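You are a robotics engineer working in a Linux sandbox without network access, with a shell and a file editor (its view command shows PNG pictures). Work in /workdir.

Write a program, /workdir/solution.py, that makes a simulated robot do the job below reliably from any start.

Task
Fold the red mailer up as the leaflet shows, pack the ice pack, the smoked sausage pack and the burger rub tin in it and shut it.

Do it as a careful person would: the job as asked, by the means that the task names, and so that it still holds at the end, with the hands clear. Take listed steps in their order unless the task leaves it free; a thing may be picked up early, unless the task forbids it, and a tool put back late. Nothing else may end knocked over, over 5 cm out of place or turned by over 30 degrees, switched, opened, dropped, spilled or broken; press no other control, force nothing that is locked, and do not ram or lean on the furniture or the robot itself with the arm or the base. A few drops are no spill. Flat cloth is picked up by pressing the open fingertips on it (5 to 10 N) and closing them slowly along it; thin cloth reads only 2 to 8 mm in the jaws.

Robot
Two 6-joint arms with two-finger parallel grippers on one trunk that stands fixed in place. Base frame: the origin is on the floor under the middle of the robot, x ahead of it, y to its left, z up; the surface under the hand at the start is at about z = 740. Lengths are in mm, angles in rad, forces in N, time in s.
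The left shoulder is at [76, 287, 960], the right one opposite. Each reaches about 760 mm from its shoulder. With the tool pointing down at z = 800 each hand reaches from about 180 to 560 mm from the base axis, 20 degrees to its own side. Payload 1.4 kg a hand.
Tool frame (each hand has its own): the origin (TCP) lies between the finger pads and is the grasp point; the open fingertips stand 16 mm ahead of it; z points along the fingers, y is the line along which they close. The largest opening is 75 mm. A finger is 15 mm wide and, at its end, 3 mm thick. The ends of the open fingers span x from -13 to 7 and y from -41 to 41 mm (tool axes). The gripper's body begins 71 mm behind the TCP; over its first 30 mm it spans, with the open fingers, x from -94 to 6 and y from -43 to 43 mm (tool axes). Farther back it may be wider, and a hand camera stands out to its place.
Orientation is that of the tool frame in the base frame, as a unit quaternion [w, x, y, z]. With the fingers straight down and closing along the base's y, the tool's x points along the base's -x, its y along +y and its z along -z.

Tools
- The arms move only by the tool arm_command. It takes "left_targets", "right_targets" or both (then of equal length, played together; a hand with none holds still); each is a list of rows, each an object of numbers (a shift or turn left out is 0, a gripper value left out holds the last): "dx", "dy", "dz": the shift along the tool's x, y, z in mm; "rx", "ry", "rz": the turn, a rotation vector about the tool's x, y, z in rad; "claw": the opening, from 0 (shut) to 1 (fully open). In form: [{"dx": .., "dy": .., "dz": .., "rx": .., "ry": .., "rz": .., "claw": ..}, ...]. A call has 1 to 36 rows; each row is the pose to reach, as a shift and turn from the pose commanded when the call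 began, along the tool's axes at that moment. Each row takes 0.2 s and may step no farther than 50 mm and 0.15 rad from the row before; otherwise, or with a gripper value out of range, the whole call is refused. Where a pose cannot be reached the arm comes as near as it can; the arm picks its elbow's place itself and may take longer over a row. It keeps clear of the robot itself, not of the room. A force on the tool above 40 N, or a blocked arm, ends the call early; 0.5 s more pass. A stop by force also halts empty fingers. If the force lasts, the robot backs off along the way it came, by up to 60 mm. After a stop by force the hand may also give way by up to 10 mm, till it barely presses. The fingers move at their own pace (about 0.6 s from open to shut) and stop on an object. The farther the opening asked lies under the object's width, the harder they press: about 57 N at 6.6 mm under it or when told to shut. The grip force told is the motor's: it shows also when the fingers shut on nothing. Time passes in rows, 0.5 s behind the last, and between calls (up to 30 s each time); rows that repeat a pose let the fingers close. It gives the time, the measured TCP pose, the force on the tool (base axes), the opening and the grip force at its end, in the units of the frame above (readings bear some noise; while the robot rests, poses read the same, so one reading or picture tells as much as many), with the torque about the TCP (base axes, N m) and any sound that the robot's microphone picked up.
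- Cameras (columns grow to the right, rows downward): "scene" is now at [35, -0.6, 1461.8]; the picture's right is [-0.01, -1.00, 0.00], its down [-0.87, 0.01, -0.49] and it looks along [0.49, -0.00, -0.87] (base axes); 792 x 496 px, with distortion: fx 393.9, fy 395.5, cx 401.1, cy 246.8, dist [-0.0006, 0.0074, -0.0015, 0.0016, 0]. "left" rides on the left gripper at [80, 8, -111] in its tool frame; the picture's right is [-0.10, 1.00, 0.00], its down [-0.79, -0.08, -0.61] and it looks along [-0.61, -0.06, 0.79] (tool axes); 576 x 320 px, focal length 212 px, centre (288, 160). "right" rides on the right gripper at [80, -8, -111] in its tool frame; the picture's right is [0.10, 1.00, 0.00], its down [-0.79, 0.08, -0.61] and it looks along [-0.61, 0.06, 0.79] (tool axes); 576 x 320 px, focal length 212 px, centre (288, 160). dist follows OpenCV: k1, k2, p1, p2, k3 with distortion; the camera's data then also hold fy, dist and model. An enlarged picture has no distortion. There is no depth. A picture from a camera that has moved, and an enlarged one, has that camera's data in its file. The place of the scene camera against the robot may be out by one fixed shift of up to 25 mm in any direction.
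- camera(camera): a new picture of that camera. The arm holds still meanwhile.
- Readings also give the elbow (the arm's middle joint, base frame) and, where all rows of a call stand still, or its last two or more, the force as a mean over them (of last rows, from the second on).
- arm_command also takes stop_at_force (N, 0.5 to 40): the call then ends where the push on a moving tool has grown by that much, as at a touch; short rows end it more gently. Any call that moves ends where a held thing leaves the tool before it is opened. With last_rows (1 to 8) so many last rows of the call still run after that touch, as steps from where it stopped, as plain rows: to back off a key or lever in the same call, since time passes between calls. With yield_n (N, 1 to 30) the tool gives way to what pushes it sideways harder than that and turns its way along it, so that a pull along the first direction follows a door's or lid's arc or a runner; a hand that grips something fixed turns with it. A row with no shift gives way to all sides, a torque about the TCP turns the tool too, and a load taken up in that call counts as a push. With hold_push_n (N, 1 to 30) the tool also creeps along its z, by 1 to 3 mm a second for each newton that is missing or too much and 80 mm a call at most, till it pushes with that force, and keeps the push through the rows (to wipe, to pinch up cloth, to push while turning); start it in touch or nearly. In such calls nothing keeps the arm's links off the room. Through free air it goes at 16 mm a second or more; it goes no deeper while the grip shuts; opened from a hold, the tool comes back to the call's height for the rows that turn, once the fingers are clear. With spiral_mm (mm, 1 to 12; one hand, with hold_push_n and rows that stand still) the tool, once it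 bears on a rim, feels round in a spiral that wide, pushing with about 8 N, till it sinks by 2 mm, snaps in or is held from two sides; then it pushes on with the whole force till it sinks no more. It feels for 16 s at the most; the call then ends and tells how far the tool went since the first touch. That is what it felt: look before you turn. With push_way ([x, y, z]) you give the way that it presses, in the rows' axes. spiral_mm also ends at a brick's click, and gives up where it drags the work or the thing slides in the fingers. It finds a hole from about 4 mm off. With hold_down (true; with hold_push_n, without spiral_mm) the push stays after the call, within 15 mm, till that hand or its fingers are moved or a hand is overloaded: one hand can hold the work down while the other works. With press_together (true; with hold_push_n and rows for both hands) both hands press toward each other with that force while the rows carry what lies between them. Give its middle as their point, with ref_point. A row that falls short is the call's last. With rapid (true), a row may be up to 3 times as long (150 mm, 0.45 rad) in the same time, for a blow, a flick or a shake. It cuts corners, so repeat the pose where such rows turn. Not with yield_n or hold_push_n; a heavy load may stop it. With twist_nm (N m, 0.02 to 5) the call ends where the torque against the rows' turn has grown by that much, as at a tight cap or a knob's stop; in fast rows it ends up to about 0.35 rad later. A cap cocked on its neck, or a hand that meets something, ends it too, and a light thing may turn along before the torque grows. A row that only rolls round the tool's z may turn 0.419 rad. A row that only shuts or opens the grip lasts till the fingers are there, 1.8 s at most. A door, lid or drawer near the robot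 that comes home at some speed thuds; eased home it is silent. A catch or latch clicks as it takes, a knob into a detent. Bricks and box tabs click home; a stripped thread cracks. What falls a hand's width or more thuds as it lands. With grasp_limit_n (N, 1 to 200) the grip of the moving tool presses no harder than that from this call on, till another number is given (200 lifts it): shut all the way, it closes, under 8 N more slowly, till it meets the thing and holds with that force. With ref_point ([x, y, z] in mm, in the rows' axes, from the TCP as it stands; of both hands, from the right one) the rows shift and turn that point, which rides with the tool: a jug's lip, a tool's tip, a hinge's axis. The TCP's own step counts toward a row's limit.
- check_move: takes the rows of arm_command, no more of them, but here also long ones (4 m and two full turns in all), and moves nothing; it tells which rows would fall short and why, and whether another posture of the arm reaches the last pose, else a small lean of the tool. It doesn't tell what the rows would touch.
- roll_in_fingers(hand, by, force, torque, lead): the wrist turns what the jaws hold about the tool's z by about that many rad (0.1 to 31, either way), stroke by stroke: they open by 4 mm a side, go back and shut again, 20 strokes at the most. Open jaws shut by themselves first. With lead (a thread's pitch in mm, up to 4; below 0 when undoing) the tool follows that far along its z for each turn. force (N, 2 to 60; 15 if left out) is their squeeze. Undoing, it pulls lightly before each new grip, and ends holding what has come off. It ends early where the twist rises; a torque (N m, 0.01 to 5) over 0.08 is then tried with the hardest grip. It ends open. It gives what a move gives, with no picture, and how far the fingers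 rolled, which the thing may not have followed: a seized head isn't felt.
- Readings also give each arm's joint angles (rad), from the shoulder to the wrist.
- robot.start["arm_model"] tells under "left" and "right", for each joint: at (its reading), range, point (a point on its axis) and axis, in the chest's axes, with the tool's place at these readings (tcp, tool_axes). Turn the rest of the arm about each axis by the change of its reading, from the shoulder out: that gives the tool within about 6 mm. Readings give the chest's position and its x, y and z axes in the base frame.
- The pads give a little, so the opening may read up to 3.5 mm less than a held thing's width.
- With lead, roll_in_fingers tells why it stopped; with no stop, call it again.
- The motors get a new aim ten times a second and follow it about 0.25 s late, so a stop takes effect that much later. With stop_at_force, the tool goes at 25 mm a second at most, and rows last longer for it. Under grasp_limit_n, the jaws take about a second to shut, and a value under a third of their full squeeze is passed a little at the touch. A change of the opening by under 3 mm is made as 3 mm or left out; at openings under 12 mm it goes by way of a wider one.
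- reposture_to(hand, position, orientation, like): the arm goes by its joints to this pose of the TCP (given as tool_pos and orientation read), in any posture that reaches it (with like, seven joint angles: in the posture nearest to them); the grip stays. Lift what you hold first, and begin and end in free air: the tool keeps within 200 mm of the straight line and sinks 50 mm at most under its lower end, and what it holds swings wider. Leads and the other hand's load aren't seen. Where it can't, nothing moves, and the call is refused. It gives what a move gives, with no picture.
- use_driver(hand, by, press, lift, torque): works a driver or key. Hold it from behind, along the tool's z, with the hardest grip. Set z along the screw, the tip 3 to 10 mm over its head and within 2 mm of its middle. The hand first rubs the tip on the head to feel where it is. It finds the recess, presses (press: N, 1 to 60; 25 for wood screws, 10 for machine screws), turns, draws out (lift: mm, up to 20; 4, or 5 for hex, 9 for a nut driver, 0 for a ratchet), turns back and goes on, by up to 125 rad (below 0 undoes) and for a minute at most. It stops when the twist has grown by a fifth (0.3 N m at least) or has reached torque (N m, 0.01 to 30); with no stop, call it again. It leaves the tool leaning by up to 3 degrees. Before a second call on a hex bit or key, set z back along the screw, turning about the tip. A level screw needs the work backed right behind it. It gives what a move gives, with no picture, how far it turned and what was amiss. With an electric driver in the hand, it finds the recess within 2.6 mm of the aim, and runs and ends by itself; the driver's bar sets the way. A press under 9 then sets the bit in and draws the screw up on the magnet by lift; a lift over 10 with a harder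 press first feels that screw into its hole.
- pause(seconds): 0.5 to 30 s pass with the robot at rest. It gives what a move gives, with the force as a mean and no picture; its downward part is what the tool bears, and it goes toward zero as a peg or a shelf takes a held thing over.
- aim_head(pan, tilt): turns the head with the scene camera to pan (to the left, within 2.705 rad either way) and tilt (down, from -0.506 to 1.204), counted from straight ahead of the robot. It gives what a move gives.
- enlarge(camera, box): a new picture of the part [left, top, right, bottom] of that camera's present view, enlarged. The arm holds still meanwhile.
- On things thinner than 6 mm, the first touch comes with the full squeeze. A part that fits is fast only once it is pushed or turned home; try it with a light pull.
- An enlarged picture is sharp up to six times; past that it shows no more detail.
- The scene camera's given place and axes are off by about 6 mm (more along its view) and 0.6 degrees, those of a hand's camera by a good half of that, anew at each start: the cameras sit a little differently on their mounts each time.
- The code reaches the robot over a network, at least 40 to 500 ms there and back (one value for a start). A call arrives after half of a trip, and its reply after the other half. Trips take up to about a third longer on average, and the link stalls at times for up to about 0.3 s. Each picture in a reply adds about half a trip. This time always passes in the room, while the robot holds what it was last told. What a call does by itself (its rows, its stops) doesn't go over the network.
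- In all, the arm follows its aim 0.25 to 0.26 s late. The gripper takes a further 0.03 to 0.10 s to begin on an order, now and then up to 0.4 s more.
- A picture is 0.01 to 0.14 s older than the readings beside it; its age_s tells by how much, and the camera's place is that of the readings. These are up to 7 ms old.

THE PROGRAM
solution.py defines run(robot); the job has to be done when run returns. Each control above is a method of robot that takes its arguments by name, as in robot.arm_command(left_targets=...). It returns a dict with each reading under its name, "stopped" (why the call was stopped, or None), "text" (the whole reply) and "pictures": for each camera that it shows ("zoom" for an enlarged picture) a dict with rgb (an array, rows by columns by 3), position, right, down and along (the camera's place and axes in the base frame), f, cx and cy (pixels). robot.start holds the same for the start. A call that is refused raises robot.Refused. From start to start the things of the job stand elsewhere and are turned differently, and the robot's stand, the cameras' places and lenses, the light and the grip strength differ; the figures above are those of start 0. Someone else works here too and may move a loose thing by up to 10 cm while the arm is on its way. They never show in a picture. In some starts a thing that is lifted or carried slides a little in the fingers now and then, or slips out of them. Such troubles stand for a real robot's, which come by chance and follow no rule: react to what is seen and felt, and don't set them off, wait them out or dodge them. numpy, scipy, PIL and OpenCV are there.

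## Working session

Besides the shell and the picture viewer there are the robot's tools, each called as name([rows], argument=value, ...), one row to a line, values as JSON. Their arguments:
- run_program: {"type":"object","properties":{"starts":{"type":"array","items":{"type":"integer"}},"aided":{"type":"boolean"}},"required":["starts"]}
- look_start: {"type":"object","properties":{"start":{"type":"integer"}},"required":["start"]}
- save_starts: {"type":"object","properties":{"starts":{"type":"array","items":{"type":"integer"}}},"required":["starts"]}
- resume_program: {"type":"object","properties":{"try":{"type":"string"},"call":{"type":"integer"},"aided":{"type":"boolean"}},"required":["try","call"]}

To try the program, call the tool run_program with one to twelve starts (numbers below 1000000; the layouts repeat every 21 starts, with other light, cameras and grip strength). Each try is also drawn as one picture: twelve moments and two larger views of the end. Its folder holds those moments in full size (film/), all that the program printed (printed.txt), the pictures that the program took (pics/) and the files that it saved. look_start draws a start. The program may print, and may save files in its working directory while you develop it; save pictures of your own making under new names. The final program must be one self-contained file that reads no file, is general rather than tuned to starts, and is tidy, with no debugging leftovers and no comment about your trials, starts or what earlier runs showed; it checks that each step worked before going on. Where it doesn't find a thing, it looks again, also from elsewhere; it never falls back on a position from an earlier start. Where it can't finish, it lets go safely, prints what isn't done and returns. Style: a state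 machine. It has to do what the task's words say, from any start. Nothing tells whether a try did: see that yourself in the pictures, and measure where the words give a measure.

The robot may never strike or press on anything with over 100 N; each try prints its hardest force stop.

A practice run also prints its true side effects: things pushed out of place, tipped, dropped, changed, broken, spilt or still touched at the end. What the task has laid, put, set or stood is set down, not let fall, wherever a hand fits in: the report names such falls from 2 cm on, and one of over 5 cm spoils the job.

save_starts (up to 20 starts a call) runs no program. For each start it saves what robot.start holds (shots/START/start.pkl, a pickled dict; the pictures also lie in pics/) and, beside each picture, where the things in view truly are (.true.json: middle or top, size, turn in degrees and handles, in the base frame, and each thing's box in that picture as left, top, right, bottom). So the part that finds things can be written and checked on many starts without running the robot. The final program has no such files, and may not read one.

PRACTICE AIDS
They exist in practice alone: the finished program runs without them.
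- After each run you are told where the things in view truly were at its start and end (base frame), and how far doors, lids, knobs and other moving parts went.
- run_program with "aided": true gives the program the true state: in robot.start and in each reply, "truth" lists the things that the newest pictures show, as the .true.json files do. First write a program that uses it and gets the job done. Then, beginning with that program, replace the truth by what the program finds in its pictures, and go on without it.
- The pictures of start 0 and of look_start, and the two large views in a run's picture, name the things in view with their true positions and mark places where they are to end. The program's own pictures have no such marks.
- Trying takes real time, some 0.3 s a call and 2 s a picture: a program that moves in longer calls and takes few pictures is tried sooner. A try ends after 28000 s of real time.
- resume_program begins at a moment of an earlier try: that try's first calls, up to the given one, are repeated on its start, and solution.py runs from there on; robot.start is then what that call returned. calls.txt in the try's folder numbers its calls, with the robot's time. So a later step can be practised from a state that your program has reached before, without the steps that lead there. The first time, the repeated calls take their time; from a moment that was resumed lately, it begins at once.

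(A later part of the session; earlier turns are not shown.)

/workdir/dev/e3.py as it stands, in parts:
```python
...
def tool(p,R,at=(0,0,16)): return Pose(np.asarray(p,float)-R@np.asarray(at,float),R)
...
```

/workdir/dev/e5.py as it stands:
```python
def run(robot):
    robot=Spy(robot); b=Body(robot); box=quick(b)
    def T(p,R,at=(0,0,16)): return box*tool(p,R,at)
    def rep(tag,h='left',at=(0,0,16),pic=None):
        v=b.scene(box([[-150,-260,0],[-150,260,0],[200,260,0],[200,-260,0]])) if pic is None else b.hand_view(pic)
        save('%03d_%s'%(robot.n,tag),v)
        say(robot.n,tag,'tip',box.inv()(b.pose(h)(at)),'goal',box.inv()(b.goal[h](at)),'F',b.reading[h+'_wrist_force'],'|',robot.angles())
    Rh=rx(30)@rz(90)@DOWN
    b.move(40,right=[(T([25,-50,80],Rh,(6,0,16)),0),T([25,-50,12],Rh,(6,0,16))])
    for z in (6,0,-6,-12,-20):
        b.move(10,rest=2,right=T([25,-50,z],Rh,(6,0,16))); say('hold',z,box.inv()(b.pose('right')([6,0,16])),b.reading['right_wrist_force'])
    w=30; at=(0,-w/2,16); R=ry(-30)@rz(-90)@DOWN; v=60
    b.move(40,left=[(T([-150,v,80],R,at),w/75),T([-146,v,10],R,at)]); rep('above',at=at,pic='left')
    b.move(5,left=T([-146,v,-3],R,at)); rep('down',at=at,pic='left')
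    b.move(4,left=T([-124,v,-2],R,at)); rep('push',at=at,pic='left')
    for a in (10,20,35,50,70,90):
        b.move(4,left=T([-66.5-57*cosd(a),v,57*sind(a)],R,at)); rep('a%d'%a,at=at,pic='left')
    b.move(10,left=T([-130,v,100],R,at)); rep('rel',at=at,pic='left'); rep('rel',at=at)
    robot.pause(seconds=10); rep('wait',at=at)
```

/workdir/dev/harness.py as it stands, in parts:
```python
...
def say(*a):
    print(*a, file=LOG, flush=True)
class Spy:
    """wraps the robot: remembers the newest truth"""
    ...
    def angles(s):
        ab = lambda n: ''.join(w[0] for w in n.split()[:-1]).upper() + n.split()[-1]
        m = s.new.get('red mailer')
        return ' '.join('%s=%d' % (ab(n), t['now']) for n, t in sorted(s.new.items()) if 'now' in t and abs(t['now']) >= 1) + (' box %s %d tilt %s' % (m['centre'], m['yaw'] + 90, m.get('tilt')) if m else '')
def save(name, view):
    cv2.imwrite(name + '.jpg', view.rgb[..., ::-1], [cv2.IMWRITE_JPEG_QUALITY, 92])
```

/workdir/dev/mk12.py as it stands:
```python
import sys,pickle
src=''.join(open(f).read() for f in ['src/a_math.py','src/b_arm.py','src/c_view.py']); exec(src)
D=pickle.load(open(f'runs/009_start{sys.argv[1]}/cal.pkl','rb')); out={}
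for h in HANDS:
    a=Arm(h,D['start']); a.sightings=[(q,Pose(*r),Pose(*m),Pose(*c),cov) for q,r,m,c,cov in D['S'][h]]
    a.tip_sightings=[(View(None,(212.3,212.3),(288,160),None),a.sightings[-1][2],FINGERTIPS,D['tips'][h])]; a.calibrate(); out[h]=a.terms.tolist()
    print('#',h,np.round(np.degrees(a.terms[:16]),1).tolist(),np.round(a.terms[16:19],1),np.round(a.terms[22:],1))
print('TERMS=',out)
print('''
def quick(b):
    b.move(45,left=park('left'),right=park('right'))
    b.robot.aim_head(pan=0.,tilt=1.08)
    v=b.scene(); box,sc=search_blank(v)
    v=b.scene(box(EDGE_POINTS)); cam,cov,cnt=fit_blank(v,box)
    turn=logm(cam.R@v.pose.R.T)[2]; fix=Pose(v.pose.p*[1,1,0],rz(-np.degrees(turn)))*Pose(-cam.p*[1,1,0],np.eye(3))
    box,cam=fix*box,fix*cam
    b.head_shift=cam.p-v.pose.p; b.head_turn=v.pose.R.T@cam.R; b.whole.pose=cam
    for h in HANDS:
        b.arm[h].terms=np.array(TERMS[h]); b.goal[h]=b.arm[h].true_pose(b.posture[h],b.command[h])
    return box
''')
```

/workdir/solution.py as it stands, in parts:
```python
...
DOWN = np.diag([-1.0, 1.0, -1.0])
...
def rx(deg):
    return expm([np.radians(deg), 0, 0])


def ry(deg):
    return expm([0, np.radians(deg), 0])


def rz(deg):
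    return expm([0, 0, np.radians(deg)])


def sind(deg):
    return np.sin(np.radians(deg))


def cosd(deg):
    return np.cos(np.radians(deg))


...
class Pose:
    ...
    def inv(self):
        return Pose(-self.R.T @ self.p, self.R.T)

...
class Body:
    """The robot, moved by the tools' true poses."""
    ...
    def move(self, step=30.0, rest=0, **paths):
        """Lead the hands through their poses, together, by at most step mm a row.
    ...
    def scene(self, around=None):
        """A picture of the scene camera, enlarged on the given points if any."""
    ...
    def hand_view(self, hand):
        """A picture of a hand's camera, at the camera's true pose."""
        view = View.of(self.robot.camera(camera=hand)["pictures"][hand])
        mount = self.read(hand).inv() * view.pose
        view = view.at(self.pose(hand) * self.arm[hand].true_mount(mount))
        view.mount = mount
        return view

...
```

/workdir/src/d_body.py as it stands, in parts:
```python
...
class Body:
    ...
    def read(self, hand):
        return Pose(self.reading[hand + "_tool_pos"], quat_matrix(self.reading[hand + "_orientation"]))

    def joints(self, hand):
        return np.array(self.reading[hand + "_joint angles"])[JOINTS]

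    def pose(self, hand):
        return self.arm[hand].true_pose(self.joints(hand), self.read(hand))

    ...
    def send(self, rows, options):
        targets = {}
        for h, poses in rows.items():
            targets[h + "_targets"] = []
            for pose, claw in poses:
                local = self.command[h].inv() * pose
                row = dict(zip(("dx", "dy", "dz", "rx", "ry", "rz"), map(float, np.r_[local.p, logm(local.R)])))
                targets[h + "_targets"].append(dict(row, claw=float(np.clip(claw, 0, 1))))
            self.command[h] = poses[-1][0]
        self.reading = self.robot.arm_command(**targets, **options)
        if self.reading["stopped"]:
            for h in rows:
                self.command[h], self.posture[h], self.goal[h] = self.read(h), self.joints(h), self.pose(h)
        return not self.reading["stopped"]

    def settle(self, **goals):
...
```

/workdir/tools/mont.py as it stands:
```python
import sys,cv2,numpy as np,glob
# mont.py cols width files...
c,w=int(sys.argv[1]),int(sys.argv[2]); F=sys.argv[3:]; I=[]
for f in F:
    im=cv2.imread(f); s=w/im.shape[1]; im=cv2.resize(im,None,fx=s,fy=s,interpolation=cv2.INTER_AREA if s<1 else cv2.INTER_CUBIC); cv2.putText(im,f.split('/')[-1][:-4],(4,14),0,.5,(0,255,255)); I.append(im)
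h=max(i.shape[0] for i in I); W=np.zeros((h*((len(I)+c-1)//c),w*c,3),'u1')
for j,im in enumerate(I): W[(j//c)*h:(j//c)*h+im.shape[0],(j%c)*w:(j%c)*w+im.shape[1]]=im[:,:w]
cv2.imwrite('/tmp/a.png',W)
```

```bash
cd /workdir; d=$(ls -d runs/* | tail -1); cat $d/log.txt | cut -c1-220; python3 tools/mont.py 3 440 $(ls $d/*.jpg | sed -n '3,12p')
```

```text
hold 6 [ 26.1 -50.    9.1] [-0.1, 0.6, 1.0]
hold 0 [ 26.6 -49.8   4.6] [-2.0, -1.5, 2.9]
hold -6 [ 27.  -49.    3.9] [-1.4, -2.1, 6.1]
hold -12 [ 27.1 -47.9   3.5] [-2.9, -3.9, 10.6]
hold -20 [ 28.4 -45.7   2.7] [-3.6, -5.3, 15.6]
  TEXT 11 ["left hand out of reach, approached as far as the arm can: row 10 (row 10: the arm would meet the robot's body; short by 26.0 mm and 0.087 rad)"]
12 above tip [-149.2  118.   104.8] goal [-146.   60.   10.] F [0.9, -0.8, 1.6] |  box [329.0, 13.0, 741.0] -4 tilt 0
  TEXT 13 ["left hand out of reach, approached as far as the arm can: row 2 (row 2: the arm would meet the robot's body; short by 6.0 mm and 0.0 rad)"]
14 down tip [-148.4  116.5  102.6] goal [-146.   60.   -3.] F [0.3, 0.6, 1.1] |  box [329.0, 13.0, 741.0] -4 tilt 0
16 push tip [-128.   122.7  100.7] goal [-124.   60.   -2.] F [-2.1, -0.2, -0.2] |  box [329.0, 13.0, 741.0] -4 tilt 0
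18 a10 tip [-125.   123.7  110.7] goal [-122.6   60.     9.9] F [-1.5, 1.5, -1.5] |  box [329.0, 13.0, 741.0] -4 tilt 0
20 a20 tip [-122.5  123.7  120.2] goal [-120.1   60.    19.5] F [-1.2, 1.1, -0.8] |  box [329.0, 13.0, 741.0] -4 tilt 0
22 a35 tip [-115.9  126.1  132.6] goal [-113.2   60.    32.7] F [-0.4, 0.5, -0.7] |  box [329.0, 13.0, 741.0] -4 tilt 0
24 a50 tip [-104.5  128.8  141.9] goal [-103.1   60.    43.7] F [-1.3, -0.2, -1.4] |  box [329.0, 13.0, 741.0] -4 tilt 0
26 a70 tip [-88.2 131.9 152. ] goal [-86.   60.   53.6] F [-1.5, 0.7, -2.4] |  box [329.0, 13.0, 741.0] -4 tilt 0
28 a90 tip [-68.7 136.1 154.1] goal [-66.5  60.   57. ] F [-1.7, 0.0, 0.3] |  box [329.0, 13.0, 741.0] -4 tilt 0
30 rel tip [-126.9  126.   200.2] goal [-130.   60.  100.] F [0.8, 1.5, -1.6] |  box [329.0, 13.0, 741.0] -4 tilt 0
31 rel tip [-126.9  126.   200.2] goal [-130.   60.  100.] F [0.8, 1.5, -1.6] |  box [329.0, 13.0, 741.0] -4 tilt 0
33 wait tip [-126.9  126.   200.2] goal [-130.   60.  100.] F [0.8, 1.5, -1.6] |  box [329.0, 14.0, 741.0] -4 tilt 0
```

View /tmp/a.png

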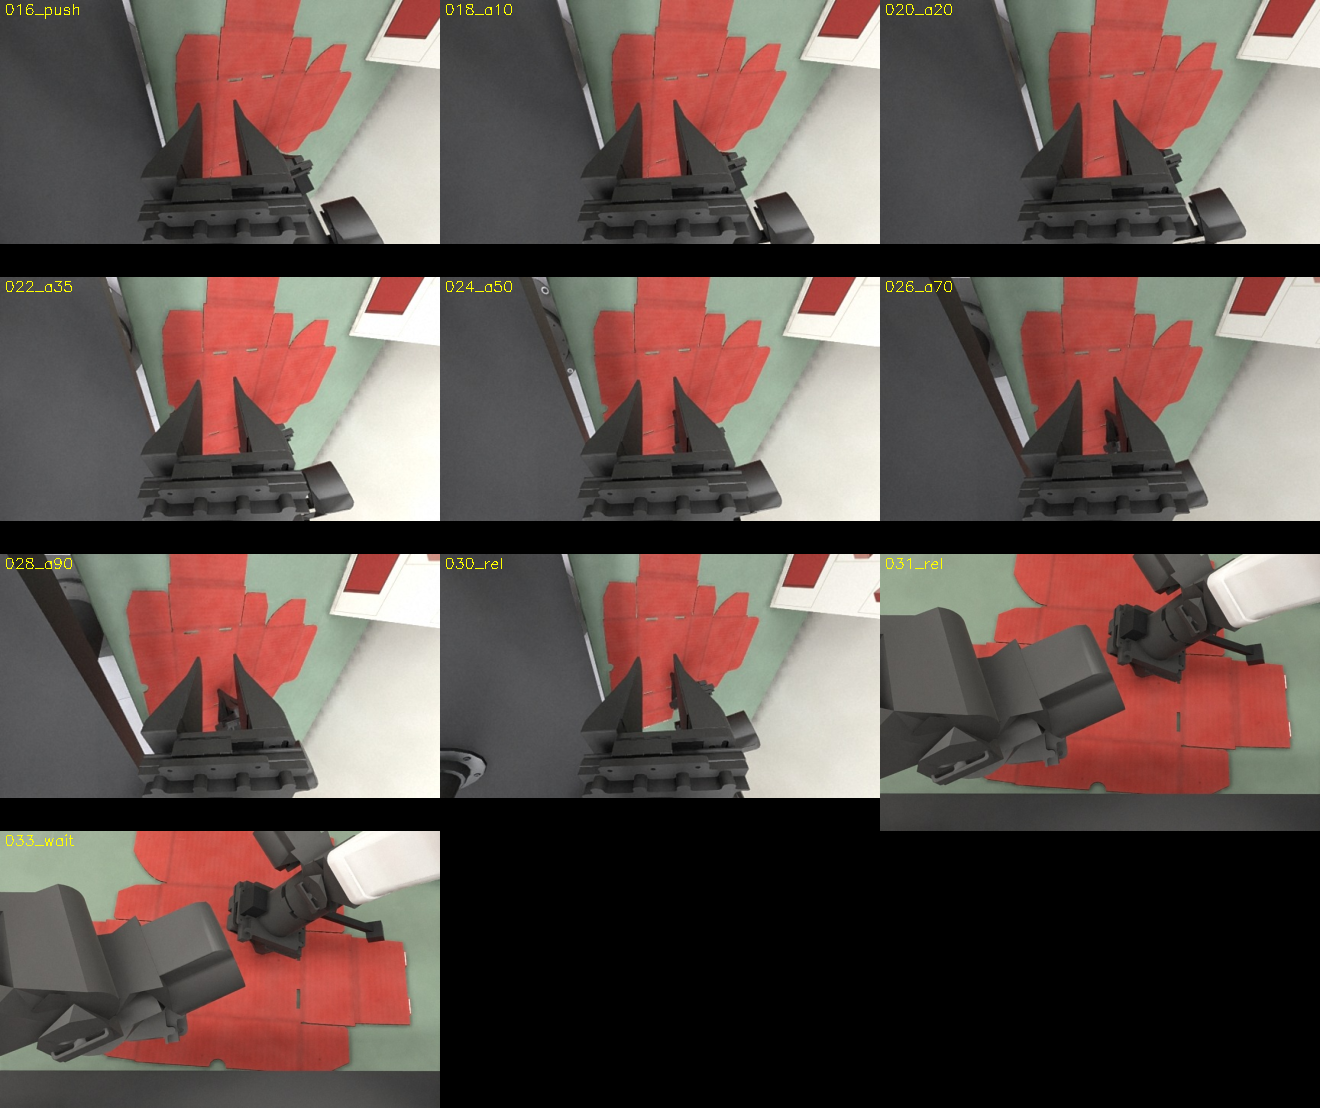

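```bash
cd /workdir
python3 dev/mk12.py 5 > dev/q5.py; python3 dev/mk12.py 0 > dev/q0.py
python3 - <<'E'
s=open('src/d_body.py').read()
s=s.replace('''        if self.reading["stopped"]:
            for h in rows:
                self.command[h], self.posture[h], self.goal[h] = self.read(h), self.joints(h), self.pose(h)
        return not self.reading["stopped"]
''','''        short = [h for h in rows if self.reading["stopped"] or h + " hand out of reach" in self.reading["text"]]
        for h in short:
            self.command[h], self.posture[h], self.goal[h] = self.read(h), self.joints(h), self.pose(h)
        return not short
''')
open('src/d_body.py','w').write(s)
E
sed -i 's/ry(-30)@rz(-90)/ry(-20)@rz(-90)/; s/for z in (6,0,-6,-12,-20)/for z in (0,-15)/' dev/e5.py
cat src/[a-d]_*.py dev/harness.py dev/e3.py dev/q5.py dev/e5.py > solution.py
```

```text
(no output)
```

run_program(starts=[5], aided=true)

```text
start 5: the program ran to its end; ended at 50 s after 30 calls; force stops 0; side effects: order box is still touched; picture: runs/011_start5/film.png
truly, at the start (base frame, mm): red mailer middle [392.0, 21.0, 741.0], turned -81.0 degrees; ice pack middle [523.0, -243.0, 749.0], turned 84.0 degrees; red mailer inside top [396.0, 22.0, 743.0], turned -81.0 degrees; smoked sausage pack middle [309.0, 390.0, 749.0], turned 0.0 degrees; burger rub tin middle [394.0, -354.0, 749.0], turned -58.0 degrees; red mailer right front ear middle [317.0, -128.0, 741.0], turned to -0.0 degrees (shut 90.0, open 0.0); red mailer right wall top middle [422.0, -156.0, 741.0], turned to 0.0 degrees (shut 90.0, open 0.0); red mailer right inner wall middle [428.0, -192.0, 741.0], turned to 0.0 degrees (shut 90.0, open 0.0); red mailer right outer wall middle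 [416.0, -119.0, 741.0], turned to 0.0 degrees (shut 90.0, open 0.0); red mailer left front ear middle [272.0, 138.0, 741.0], turned to -0.0 degrees (shut 90.0, open 0.0); red mailer left outer wall middle [369.0, 162.0, 741.0], turned to 0.0 degrees (shut 90.0, open 0.0); red mailer left wall top middle [363.0, 199.0, 741.0], turned to 0.0 degrees (shut 90.0, open 0.0); red mailer right back ear middle [513.0, -96.0, 741.0], turned to 0.0 degrees (shut 90.0, open 0.0); red mailer front wall middle [293.0, 5.0, 741.0], turned to 0.0 degrees (shut 90.0, open 0.0); red mailer left inner wall middle [357.0, 235.0, 741.0], turned to 0.0 degrees (shut 90.0, open 0.0); red mailer left back ear middle [468.0, 171.0, 741.0], turned to 0.0 degrees (shut 90.0, open 0.0)
truly, at the end (base frame, mm): red mailer middle [396.0, 23.0, 741.0], turned -81.0 degrees; ice pack middle [523.0, -243.0, 749.0], turned 84.0 degrees; red mailer inside top [400.0, 24.0, 743.0], turned -81.0 degrees; burger rub tin middle [394.0, -354.0, 749.0], turned -58.0 degrees; red mailer back wall middle [495.0, 39.0, 741.0], turned to 0.0 degrees (shut 90.0, open 0.0); red mailer right outer wall middle [418.0, -117.0, 742.0], turned to 0.0 degrees (shut 90.0, open 0.0); red mailer right back ear middle [514.0, -95.0, 742.0], turned to 0.0 degrees (shut 90.0, open 0.0); red mailer right wall top middle [423.0, -154.0, 742.0], turned to -0.0 degrees (shut 90.0, open 0.0); red mailer front wall middle [297.0, 8.0, 742.0], turned to 0.0 degrees (shut 90.0, open 0.0); red mailer left front ear middle [277.0, 142.0, 742.0], turned to 0.0 degrees (shut 90.0, open 0.0); red mailer right front ear middle [318.0, -125.0, 742.0], turned to 0.0 degrees (shut 90.0, open 0.0); red mailer right inner wall middle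 [429.0, -191.0, 742.0], turned to -0.0 degrees (shut 90.0, open 0.0); red mailer lid middle [593.0, 54.0, 741.0], turned to -0.0 degrees (shut 90.0, open 0.0); red mailer right lid wing middle [613.0, -67.0, 742.0], turned to 0.0 degrees (shut 90.0, open 0.0); red mailer left outer wall middle [374.0, 164.0, 741.0], turned to -0.0 degrees (shut 90.0, open 0.0); red mailer left back ear middle [473.0, 172.0, 742.0], turned to 0.0 degrees (shut 90.0, open 0.0)
truly, parts that move: red mailer right front ear turns from 90 (shut) to 0 (open) degrees: -0 at the start, -0 to -0 on the way, 0 at the end; red mailer right wall top turns from 90 (shut) to 0 (open) degrees: 0 at the start, 0 to 0 on the way, -0 at the end; red mailer right inner wall turns from 90 (shut) to 0 (open) degrees: 0 at the start, 0 to 0 on the way, -0 at the end; red mailer right outer wall turns from 90 (shut) to 0 (open) degrees: 0 at the start, 0 to 0 on the way, 0 at the end; red mailer left front ear turns from 90 (shut) to 0 (open) degrees: -0 at the start, -0 to -0 on the way, 0 at the end; red mailer left outer wall turns from 90 (shut) to 0 (open) degrees: 0 at the start, 0 to 0 on the way, -0 at the end; red mailer left wall top turns from 90 (shut) to 0 (open) degrees: 0 at the start, 0 to 0 on the way, 0 at the end; red mailer right back ear turns from 90 (shut) to 0 (open) degrees: 0 at the start, 0 to 0 on the way, 0 at the end
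```

```bash
cd /workdir; d=$(ls -d runs/* | tail -1); cat $d/log.txt | cut -c1-220; python3 tools/mont.py 3 440 $(ls $d/*.jpg | sed -n '3,11p')
```

```text
hold 0 [ 25.7 -50.2   4.6] [-0.9, -0.5, -0.3]
hold -15 [ 26.1 -49.6   2.3] [-3.4, -2.0, 6.2]
9 above tip [-147.9   58.3   12. ] goal [-146.   60.   10.] F [-0.6, 1.1, 2.0] |  box [393.0, 22.0, 741.0] 9 tilt 0
11 down tip [-147.6   58.5    0.9] goal [-146.   60.   -3.] F [-2.2, 0.1, 7.4] |  box [393.0, 22.0, 741.0] 9 tilt 0
13 push tip [-130.3   58.7    1.7] goal [-124.   60.   -2.] F [-1.4, -0.4, 2.1] |  box [395.0, 23.0, 741.0] 9 tilt 0
15 a10 tip [-127.1   61.     5.4] goal [-122.6   60.     9.9] F [-1.7, 1.4, -2.7] |  box [396.0, 23.0, 741.0] 9 tilt 0
17 a20 tip [-123.5   60.2   15. ] goal [-120.1   60.    19.5] F [-0.7, -0.1, -1.5] |  box [396.0, 23.0, 741.0] 9 tilt 0
19 a35 tip [-116.5   60.6   29.6] goal [-113.2   60.    32.7] F [-1.9, 2.1, -0.9] |  box [396.0, 23.0, 741.0] 9 tilt 0
21 a50 tip [-107.9   60.    40. ] goal [-103.1   60.    43.7] F [-0.7, 1.0, -1.5] |  box [396.0, 23.0, 741.0] 9 tilt 0
23 a70 tip [-88.   61.9  50.6] goal [-86.   60.   53.6] F [-1.7, 1.8, -0.8] |  box [396.0, 23.0, 741.0] 9 tilt 0
25 a90 tip [-66.3  59.8  58.1] goal [-66.5  60.   57. ] F [-1.9, 2.3, -0.1] |  box [396.0, 23.0, 741.0] 9 tilt 0
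27 rel tip [-129.5   59.5   99.4] goal [-130.   60.  100.] F [2.1, -3.1, -1.8] |  box [396.0, 23.0, 741.0] 9 tilt 0
28 rel tip [-129.5   59.5   99.4] goal [-130.   60.  100.] F [2.1, -3.1, -1.8] |  box [396.0, 23.0, 741.0] 9 tilt 0
30 wait tip [-129.5   59.5   99.4] goal [-130.   60.  100.] F [2.1, -3.1, -1.8] |  box [396.0, 23.0, 741.0] 9 tilt 0
```

View /tmp/a.png

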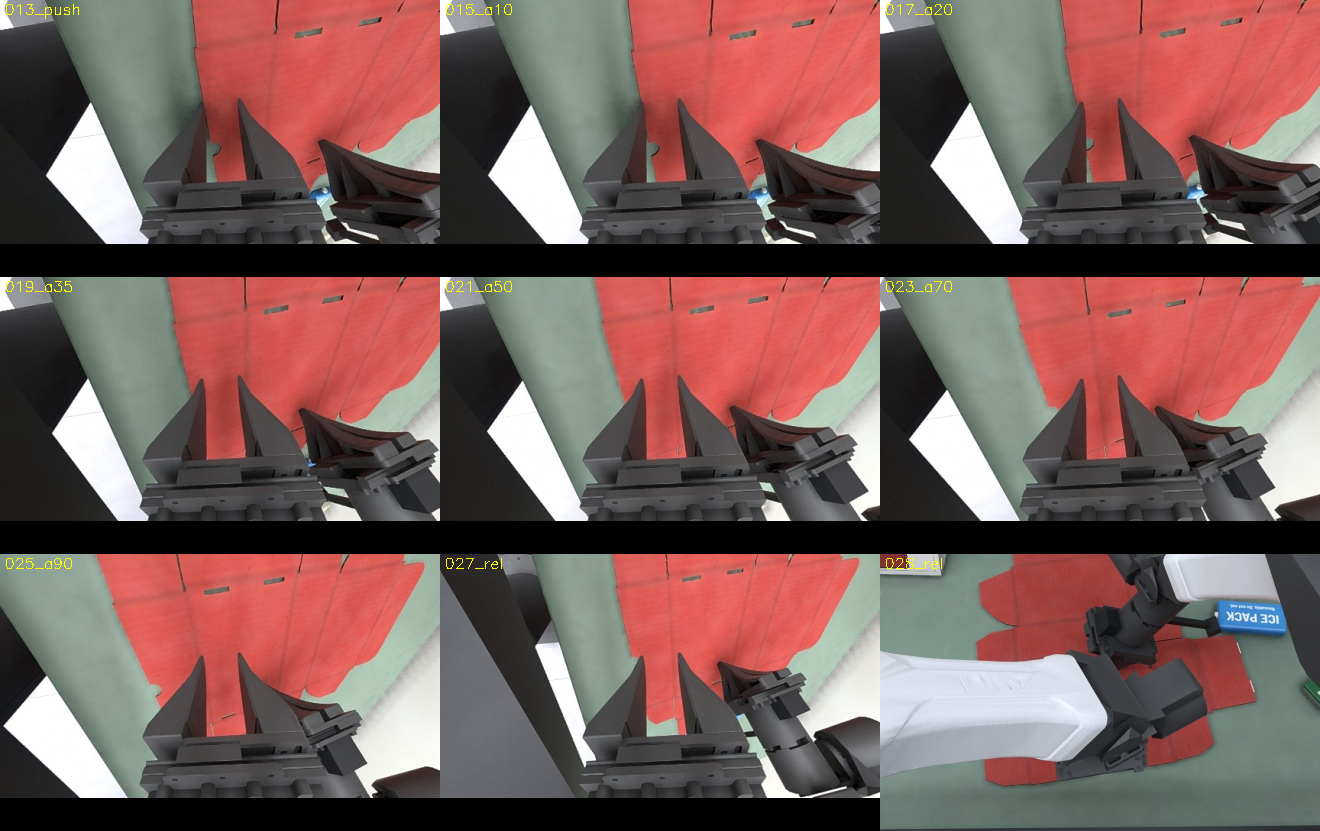

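```bash
cd /workdir; cat > dev/e5.py <<'E'
def run(robot):
    robot=Spy(robot); b=Body(robot); box=quick(b)
    def T(p,R,at=(0,0,16)): return box*tool(p,R,at)
    def rep(tag,h='left',at=(0,0,16),pic=None):
        v=b.scene(box([[-150,-260,0],[-150,260,0],[200,260,0],[200,-260,0]])) if pic is None else b.hand_view(pic)
        save('%03d_%s'%(robot.n,tag),v)
        say(robot.n,tag,'tip',box.inv()(b.pose(h)(at)),'goal',box.inv()(b.goal[h](at)),'F',b.reading[h+'_wrist_force'],'|',robot.angles())
    Rh=rx(20)@rz(90)@DOWN
    b.move(40,right=[(T([0,-30,80],Rh,(6,0,16)),0),T([0,-30,12],Rh,(6,0,16))])
    b.move(10,rest=2,right=T([0,-30,-25],Rh,(6,0,16))); say('hold',box.inv()(b.pose('right')([6,0,16])),b.reading['right_wrist_force'])
    for tilt,w in ((0,0),(15,40),(35,40),(55,40)):
        at=(0,w/2 if w else -3,16); R=rx(-tilt)@DOWN
        b.move(40,left=[(T([0,265,60],R,at),w/75),T([0,262,10],R,at)])
        b.move(5,left=T([0,262,-3],R,at))
        b.move(4,left=T([0,234,-3],R,at)); rep('push%d'%tilt,at=at,pic='left')
        for z,v in ((10,234),(25,230)):
            b.move(3,left=T([0,v,z],R,at)); rep('z%d'%z,at=at,pic='left')
        b.move(10,left=T([0,270,30],R,at)); rep('rel',at=at,pic='left')
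E
cat src/[a-d]_*.py dev/harness.py dev/e3.py dev/q5.py dev/e5.py > solution.py
```

```text
(no output)
```

run_program(starts=[5], aided=true)

```text
start 5: the program ran to its end; ended at 67 s after 46 calls; force stops 0; side effects: order box is still touched; picture: runs/012_start5/film.png
truly, at the start (base frame, mm): red mailer middle [392.0, 21.0, 741.0], turned -81.0 degrees; ice pack middle [523.0, -243.0, 749.0], turned 84.0 degrees; red mailer inside top [396.0, 22.0, 743.0], turned -81.0 degrees; smoked sausage pack middle [309.0, 390.0, 749.0], turned 0.0 degrees; burger rub tin middle [394.0, -354.0, 749.0], turned -58.0 degrees; red mailer right front ear middle [317.0, -128.0, 741.0], turned to -0.0 degrees (shut 90.0, open 0.0); red mailer right wall top middle [422.0, -156.0, 741.0], turned to 0.0 degrees (shut 90.0, open 0.0); red mailer right inner wall middle [428.0, -192.0, 741.0], turned to 0.0 degrees (shut 90.0, open 0.0); red mailer right outer wall middle [416.0, -119.0, 741.0], turned to 0.0 degrees (shut 90.0, open 0.0); red mailer left front ear middle [272.0, 138.0, 741.0], turned to -0.0 degrees (shut 90.0, open 0.0); red mailer left outer wall middle [369.0, 162.0, 741.0], turned to 0.0 degrees (shut 90.0, open 0.0); red mailer left wall top middle [363.0, 199.0, 741.0], turned to 0.0 degrees (shut 90.0, open 0.0); red mailer right back ear middle [513.0, -96.0, 741.0], turned to 0.0 degrees (shut 90.0, open 0.0); red mailer front wall middle [293.0, 5.0, 741.0], turned to 0.0 degrees (shut 90.0, open 0.0); red mailer left inner wall middle [357.0, 235.0, 741.0], turned to 0.0 degrees (shut 90.0, open 0.0); red mailer left back ear middle [468.0, 171.0, 741.0], turned to 0.0 degrees (shut 90.0, open 0.0)
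truly, at the end (base frame, mm): red mailer middle [393.0, 21.0, 741.0], turned -80.0 degrees; ice pack middle [523.0, -243.0, 749.0], turned 84.0 degrees; red mailer inside top [397.0, 21.0, 743.0], turned -80.0 degrees; smoked sausage pack middle [309.0, 390.0, 749.0], turned 0.0 degrees; burger rub tin middle [394.0, -354.0, 749.0], turned -58.0 degrees; red mailer left inner wall middle [357.0, 234.0, 742.0], turned to 0.8 degrees (shut 90.0, open 0.0); red mailer back wall middle [492.0, 37.0, 742.0], turned to 0.0 degrees (shut 90.0, open 0.0); red mailer front wall middle [294.0, 4.0, 742.0], turned to 0.0 degrees (shut 90.0, open 0.0); red mailer left wall top middle [363.0, 198.0, 742.0], turned to 0.7 degrees (shut 90.0, open 0.0); red mailer right outer wall middle [417.0, -120.0, 742.0], turned to 0.0 degrees (shut 90.0, open 0.0); red mailer left outer wall middle [369.0, 161.0, 741.0], turned to -0.0 degrees (shut 90.0, open 0.0); red mailer right back ear middle [513.0, -96.0, 742.0], turned to 0.0 degrees (shut 90.0, open 0.0); red mailer right front ear middle [318.0, -129.0, 742.0], turned to 0.0 degrees (shut 90.0, open 0.0); red mailer right wall top middle [423.0, -157.0, 742.0], turned to -0.0 degrees (shut 90.0, open 0.0); red mailer left front ear middle [273.0, 137.0, 742.0], turned to 0.0 degrees (shut 90.0, open 0.0); red mailer left back ear middle [468.0, 170.0, 742.0], turned to 0.0 degrees (shut 90.0, open 0.0)
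truly, parts that move: red mailer right front ear turns from 90 (shut) to 0 (open) degrees: -0 at the start, -0 to -0 on the way, 0 at the end; red mailer right wall top turns from 90 (shut) to 0 (open) degrees: 0 at the start, 0 to 0 on the way, -0 at the end; red mailer right inner wall turns from 90 (shut) to 0 (open) degrees: 0 at the start, 0 to 0 on the way, -0 at the end; red mailer right outer wall turns from 90 (shut) to 0 (open) degrees: 0 at the start, 0 to 0 on the way, 0 at the end; red mailer left front ear turns from 90 (shut) to 0 (open) degrees: -0 at the start, -0 to -0 on the way, 0 at the end; red mailer left outer wall turns from 90 (shut) to 0 (open) degrees: 0 at the start, 0 to 5.6 on the way, -0 at the end; red mailer left wall top turns from 90 (shut) to 0 (open) degrees: 0 at the start, 0 to 3.9 on the way, 0.7 at the end; red mailer right back ear turns from 90 (shut) to 0 (open) degrees: 0 at the start, 0 to 0 on the way, 0 at the end
```

```bash
cd /workdir; d=$(ls -d runs/* | tail -1); cat $d/log.txt | cut -c1-220; python3 tools/mont.py 4 360 $(ls $d/*.jpg | grep -E 'push|z25')
```

```text
hold [  0.9 -29.5   1.7] [-1.3, -0.6, 12.7]
10 push0 tip [ -1.3 245.4  -0.3] goal [  0. 234.  -3.] F [-5.2, 4.3, 2.3] |  box [392.0, 21.0, 741.0] 9 tilt 0
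12 z10 tip [ -1.4 245.3   7. ] goal [  0. 234.  10.] F [0.5, 3.3, -0.8] | LOwall=2 box [392.0, 21.0, 741.0] 9 tilt 0
14 z25 tip [ -1.7 243.2  21.4] goal [  0. 230.  25.] F [-0.7, 2.5, -0.2] | LIwall=3 LOwall=5 LWtop=3 box [392.0, 21.0, 741.0] 9 tilt 0
16 rel tip [  2.4 271.1  28.8] goal [  0. 270.  30.] F [1.6, -0.1, -0.5] |  box [392.0, 21.0, 741.0] 9 tilt 0
20 push15 tip [  1.  245.8   0.7] goal [  0. 234.  -3.] F [-1.1, 2.1, 4.0] |  box [393.0, 21.0, 741.0] 10 tilt 0
22 z10 tip [  0.8 245.6   4.7] goal [  0. 234.  10.] F [0.2, 2.1, -0.8] | LOwall=1 box [393.0, 21.0, 741.0] 10 tilt 0
24 z25 tip [  0.8 244.3  20.1] goal [  0. 230.  25.] F [-0.9, 2.5, -0.7] | LIwall=2 LOwall=5 LWtop=3 box [393.0, 21.0, 741.0] 10 tilt 0
26 rel tip [  1.1 271.5  28.2] goal [  0. 270.  30.] F [2.5, -0.2, -1.4] |  box [393.0, 21.0, 741.0] 10 tilt 0
30 push35 tip [  4.7 246.    1.7] goal [  0. 234.  -3.] F [2.5, 7.7, 3.5] |  box [393.0, 21.0, 741.0] 10 tilt 0
32 z10 tip [  3.9 246.3   5.7] goal [  0. 234.  10.] F [1.4, 4.2, -2.8] | LOwall=1 box [393.0, 21.0, 741.0] 10 tilt 0
34 z25 tip [  4.  244.9  17.9] goal [ -0. 230.  25.] F [-1.4, 3.4, -1.4] | LIwall=2 LOwall=4 LWtop=3 box [393.0, 21.0, 741.0] 10 tilt 0
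36 rel tip [ -2.8 270.1  28. ] goal [  0. 270.  30.] F [-1.6, -2.1, 1.0] |  box [393.0, 21.0, 741.0] 10 tilt 0
40 push55 tip [  5.4 245.6   1.9] goal [  0. 234.  -3.] F [0.0, 7.8, 3.9] |  box [393.0, 21.0, 741.0] 10 tilt 0
42 z10 tip [  4.6 245.6   3.4] goal [  0. 234.  10.] F [1.4, 4.8, -0.5] |  box [393.0, 21.0, 741.0] 10 tilt 0
44 z25 tip [  4.7 243.9  17.4] goal [ -0. 230.  25.] F [0.8, 6.1, -0.7] | LIwall=3 LOwall=3 LWtop=3 box [393.0, 21.0, 741.0] 10 tilt 0
46 rel tip [ -0.8 270.3  30.3] goal [  0. 270.  30.] F [-1.8, -2.3, 1.3] |  box [393.0, 21.0, 741.0] 10 tilt 0
```

View /tmp/a.png

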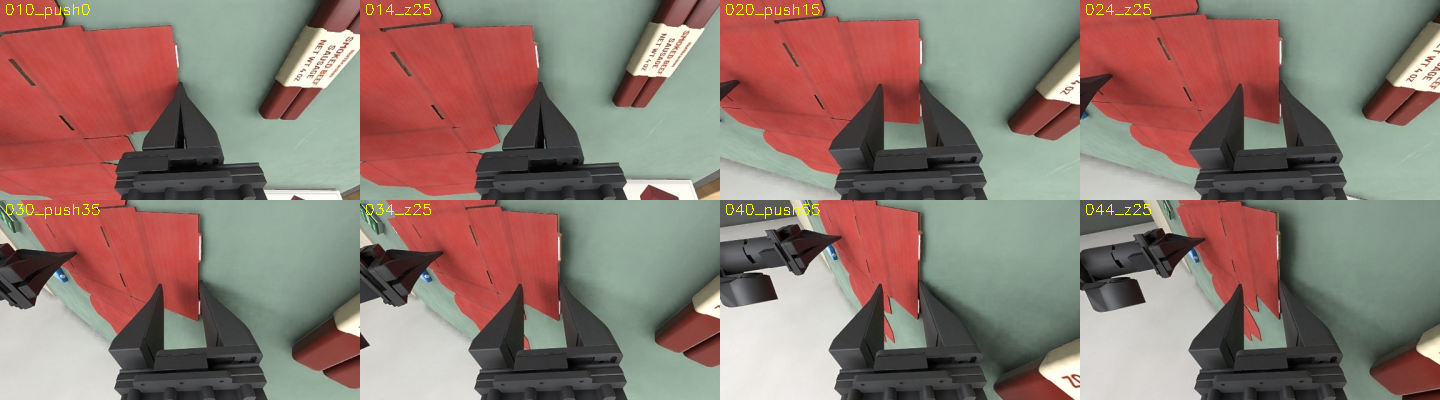

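```bash
cd /workdir
cat > dev/e5.py <<'E'
def run(robot):
    robot=Spy(robot); b=Body(robot); box=quick(b)
    def T(p,R,at=(0,0,16)): return box*tool(p,R,at)
    def rep(tag,h='left',at=(0,0,16),pic=None):
        v=b.scene(box([[-150,-260,0],[-150,260,0],[200,260,0],[200,-260,0]])) if pic is None else b.hand_view(pic)
        save('%03d_%s'%(robot.n,tag),v)
        say(robot.n,'t',robot.clock,tag,'tip',box.inv()(b.pose(h)(at)),'goal',box.inv()(b.goal[h](at)),'F',b.reading[h+'_wrist_force'],'|',robot.angles())
    Rh=rz(-25)@rx(40)@rz(90)@DOWN
    b.move(40,right=[(T([55,25,80],Rh,(6,0,16)),0),T([55,25,12],Rh,(6,0,16))])
    b.move(10,rest=2,right=T([55,25,-25],Rh,(6,0,16))); say('hold',box.inv()(b.pose('right')([6,0,16])),b.reading['right_wrist_force'])
    at=(0,3,16); R=ry(-5)@rx(-25)@rz(-90)@DOWN; v=35
    R=ry(-5)@rz(-90)@DOWN
    P=lambda a,r: T([-66.5-r*cosd(a),v,r*sind(a)-(3 if a==0 else 0)],R,at)
    b.move(40,left=[(T([-150,v,80],R,at),0),T([-146,v,10],R,at)])
    b.move(5,left=[P(0,80),P(0,53)]); rep('push',at=at,pic='left')
    b.move(5,left=[P(a,55) for a in (10,20,30)]); rep('a30',at=at,pic='left')
    b.move(5,left=[P(a,55) for a in (45,60)]); rep('a60',at=at,pic='left')
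    b.move(10,left=P(50,95)); rep('rel',at=at,pic='left')
    robot.pause(seconds=5); rep('wait',at=at,pic='left')
    for goal in (90,110,130,150):
        a0=robot.T['front wall']['now']
        b.move(15,left=[P(a0,100),T([-66.5-68*cosd(a0)-14,v,min(48,68*sind(a0)-8)],R,at)])
        path=[P(a,55) for a in range(int(a0),60,10)]+[P(a,52) for a in range(70,goal+1,10)]
        b.move(6,left=path); rep('a%d'%goal,at=at,pic='left')
        b.move(15,left=[P(goal-25,60),P(max(40,goal-60),100)]); rep('rel',at=at,pic='left')
        robot.pause(seconds=10); rep('wait',at=at,pic='left')
    robot.pause(seconds=30); rep('wait',at=at,pic='left')
E
cat src/[a-d]_*.py dev/harness.py dev/e3.py dev/q5.py dev/e5.py > solution.py
```

```text
(no output)
```

run_program(starts=[5], aided=true)

```text
start 5: the program ran to its end; ended at 134 s after 47 calls; force stops 0; side effects: order box is still touched; picture: runs/013_start5/film.png
truly, at the start (base frame, mm): red mailer middle [392.0, 21.0, 741.0], turned -81.0 degrees; ice pack middle [523.0, -243.0, 749.0], turned 84.0 degrees; red mailer inside top [396.0, 22.0, 743.0], turned -81.0 degrees; smoked sausage pack middle [309.0, 390.0, 749.0], turned 0.0 degrees; burger rub tin middle [394.0, -354.0, 749.0], turned -58.0 degrees; red mailer right front ear middle [317.0, -128.0, 741.0], turned to -0.0 degrees (shut 90.0, open 0.0); red mailer right wall top middle [422.0, -156.0, 741.0], turned to 0.0 degrees (shut 90.0, open 0.0); red mailer right inner wall middle [428.0, -192.0, 741.0], turned to 0.0 degrees (shut 90.0, open 0.0); red mailer right outer wall middle [416.0, -119.0, 741.0], turned to 0.0 degrees (shut 90.0, open 0.0); red mailer left front ear middle [272.0, 138.0, 741.0], turned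 to -0.0 degrees (shut 90.0, open 0.0); red mailer left outer wall middle [369.0, 162.0, 741.0], turned to 0.0 degrees (shut 90.0, open 0.0); red mailer left wall top middle [363.0, 199.0, 741.0], turned to 0.0 degrees (shut 90.0, open 0.0); red mailer right back ear middle [513.0, -96.0, 741.0], turned to 0.0 degrees (shut 90.0, open 0.0); red mailer front wall middle [293.0, 5.0, 741.0], turned to 0.0 degrees (shut 90.0, open 0.0); red mailer left inner wall middle [357.0, 235.0, 741.0], turned to 0.0 degrees (shut 90.0, open 0.0); red mailer left back ear middle [468.0, 171.0, 741.0], turned to 0.0 degrees (shut 90.0, open 0.0)
truly, at the end (base frame, mm): red mailer middle [402.0, 33.0, 742.0], turned -81.0 degrees; ice pack middle [523.0, -243.0, 749.0], turned 84.0 degrees; red mailer inside top [406.0, 34.0, 743.0], turned -81.0 degrees; smoked sausage pack middle [309.0, 390.0, 749.0], turned 0.0 degrees; burger rub tin middle [394.0, -354.0, 749.0], turned -58.0 degrees; red mailer front wall middle [303.0, 18.0, 742.0], turned to -0.0 degrees (shut 90.0, open 0.0); red mailer back wall middle [501.0, 49.0, 741.0], turned to 0.0 degrees (shut 90.0, open 0.0); red mailer left front ear middle [283.0, 152.0, 742.0], turned to -0.0 degrees (shut 90.0, open 0.0); red mailer left back ear middle [479.0, 182.0, 742.0], turned to 0.0 degrees (shut 90.0, open 0.0); red mailer left outer wall middle [380.0, 174.0, 742.0], turned to 0.0 degrees (shut 90.0, open 0.0); red mailer lid middle [599.0, 64.0, 741.0], turned to -0.0 degrees (shut 90.0, open 0.0); red mailer right back ear middle [520.0, -85.0, 742.0], turned to 0.0 degrees (shut 90.0, open 0.0); red mailer right front ear middle [324.0, -115.0, 742.0], turned to -0.0 degrees (shut 90.0, open 0.0); red mailer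 right outer wall middle [423.0, -107.0, 742.0], turned to 0.0 degrees (shut 90.0, open 0.0); red mailer left wall top middle [374.0, 211.0, 742.0], turned to -0.0 degrees (shut 90.0, open 0.0); red mailer left lid wing middle [581.0, 185.0, 742.0], turned to 0.0 degrees (shut 90.0, open 0.0)
truly, parts that move: red mailer right front ear turns from 90 (shut) to 0 (open) degrees: -0 at the start, -0 to -0 on the way, -0 at the end; red mailer right wall top turns from 90 (shut) to 0 (open) degrees: 0 at the start, 0 to 0 on the way, 0 at the end; red mailer right inner wall turns from 90 (shut) to 0 (open) degrees: 0 at the start, 0 to 0 on the way, 0 at the end; red mailer right outer wall turns from 90 (shut) to 0 (open) degrees: 0 at the start, 0 to 0 on the way, 0 at the end; red mailer left front ear turns from 90 (shut) to 0 (open) degrees: -0 at the start, -0 to -0 on the way, -0 at the end; red mailer left outer wall turns from 90 (shut) to 0 (open) degrees: 0 at the start, 0 to 0 on the way, 0 at the end; red mailer left wall top turns from 90 (shut) to 0 (open) degrees: 0 at the start, 0 to 0 on the way, -0 at the end; red mailer right back ear turns from 90 (shut) to 0 (open) degrees: 0 at the start, 0 to 0 on the way, 0 at the end
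```

```bash
cd /workdir; d=$(ls -d runs/* | tail -1); cat $d/log.txt | cut -c1-200; python3 tools/mont.py 4 360 $(ls $d/*.jpg | grep -E '_a|rel' | head -8)
```

```text
hold [67.1 34.4  2.4] [-3.2, -2.7, 5.3]
9 t 18.0 push tip [-132.2   34.9    0.3] goal [-119.5   35.    -3. ] F [-3.2, -1.1, 2.9] |  box [401.0, 32.0, 741.0] 9 tilt 0
  TEXT 10 ['left hand out of reach, approached as far as the arm can: row 4 (row 4: the arm would meet the other arm; short by 3.0 mm and 0.0 rad)']
11 t 20.2 a30 tip [-123.6   36.6    7.9] goal [-123.6   36.6    7.9] F [-0.1, -1.1, -1.2] |  box [401.0, 32.0, 741.0] 9 tilt 0
  TEXT 12 ['left hand out of reach, approached as far as the arm can: row 1 (row 1: the arm would meet the other arm; short by 5.0 mm and 0.0 rad)']
13 t 21.8 a60 tip [-123.6   36.5    7.8] goal [-123.6   36.5    7.8] F [0.7, 0.4, -0.5] |  box [401.0, 32.0, 741.0] 9 tilt 0
  TEXT 14 ['left hand out of reach, approached as far as the arm can: row 1 (row 1: the arm would meet the other arm; short by 9.0 mm and 0.0 rad)']
15 t 23.4 rel tip [-123.5   36.4    7.8] goal [-123.5   36.4    7.8] F [-0.1, -1.1, -1.0] |  box [401.0, 32.0, 741.0] 9 tilt 0
17 t 29.7 wait tip [-123.5   36.4    7.8] goal [-123.5   36.4    7.8] F [-0.1, -1.1, -1.0] |  box [401.0, 32.0, 741.0] 9 tilt 0
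  TEXT 19 ['left hand out of reach, approached as far as the arm can: row 9 (row 9: the arm would meet the other arm; short by 7.0 mm and 0.0 rad)']
20 t 34.8 a90 tip [-121.3   35.4    7.1] goal [-121.3   35.4    7.1] F [0.1, -0.7, -0.9] |  box [401.0, 32.0, 741.0] 9 tilt 0
  TEXT 21 ['left hand out of reach, approached as far as the arm can: row 1 (row 1: the arm would meet the other arm; short by 13.0 mm and 0.0 rad)']
22 t 36.4 rel tip [-121.2   35.3    7.1] goal [-121.2   35.3    7.1] F [-1.0, -0.6, -0.7] |  box [401.0, 32.0, 741.0] 9 tilt 0
24 t 47.7 wait tip [-121.2   35.3    7.1] goal [-121.2   35.3    7.1] F [-1.0, -0.6, -0.7] |  box [401.0, 32.0, 742.0] 9 tilt 0
  TEXT 26 ['left hand out of reach, approached as far as the arm can: row 8 (row 8: the arm would meet the other arm; short by 3.0 mm and 0.0 rad)']
27 t 52.8 a110 tip [-121.7   35.3    6.6] goal [-121.7   35.3    6.6] F [-0.5, -0.1, -1.1] |  box [401.0, 33.0, 742.0] 9 tilt 0
  TEXT 28 ['left hand out of reach, approached as far as the arm can: row 1 (row 1: the arm would meet the other arm; short by 16.0 mm and 0.0 rad)']
29 t 54.4 rel tip [-121.6   35.2    6.7] goal [-121.6   35.2    6.7] F [0.3, -0.9, -1.0] |  box [401.0, 33.0, 742.0] 9 tilt 0
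31 t 65.8 wait tip [-121.6   35.2    6.7] goal [-121.6   35.2    6.7] F [0.3, -0.9, -1.0] |  box [401.0, 33.0, 742.0] 9 tilt 0
  TEXT 33 ['left hand out of reach, approached as far as the arm can: row 9 (row 9: the arm would meet the other arm; short by 6.0 mm and 0.0 rad)']
34 t 71.0 a130 tip [-121.5   34.6    7.7] goal [-121.5   34.6    7.7] F [-0.7, 0.5, -2.1] |  box [401.0, 33.0, 741.0] 9 tilt 0
  TEXT 35 ['left hand out of reach, approached as far as the arm can: row 1 (row 1: the arm would meet the other arm; short by 15.0 mm and 0.0 rad)']
36 t 72.8 rel tip [-121.4   34.6    7.7] goal [-121.4   34.6    7.7] F [-0.4, 0.6, -0.5] |  box [401.0, 33.0, 741.0] 9 tilt 0
38 t 84.1 wait tip [-121.4   34.6    7.7] goal [-121.4   34.6    7.7] F [-0.4, 0.6, -0.5] |  box [401.0, 33.0, 742.0] 9 tilt 0
  TEXT 40 ['left hand out of reach, approached as far as the arm can: row 9 (row 9: the arm would meet the other arm; short by 4.0 mm and 0.0 rad)']
41 t 89.4 a150 tip [-122.1   33.8    9.3] goal [-122.1   33.8    9.3] F [-0.5, 0.3, -0.5] |  box [401.0, 33.0, 741.0] 9 tilt 0
  TEXT 42 ['left hand out of reach, approached as far as the arm can: row 1 (row 1: the arm would meet the other arm; short by 15.0 mm and 0.0 rad)']
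43 t 91.0 rel tip [-122.1   33.8    9.3] goal [-122.1   33.8    9.3] F [0.7, 0.2, -1.0] |  box [401.0, 33.0, 741.0] 9 tilt 0
45 t 102.4 wait tip [-122.1   33.8    9.3] goal [-122.1   33.8    9.3] F [0.7, 0.2, -1.0] |  box [402.0, 33.0, 742.0] 9 tilt 0
47 t 133.7 wait tip [-122.1   33.8    9.3] goal [-122.1   33.8    9.3] F [0.7, 0.2, -1.0] |  box [402.0, 33.0, 742.0] 9 tilt 0
```

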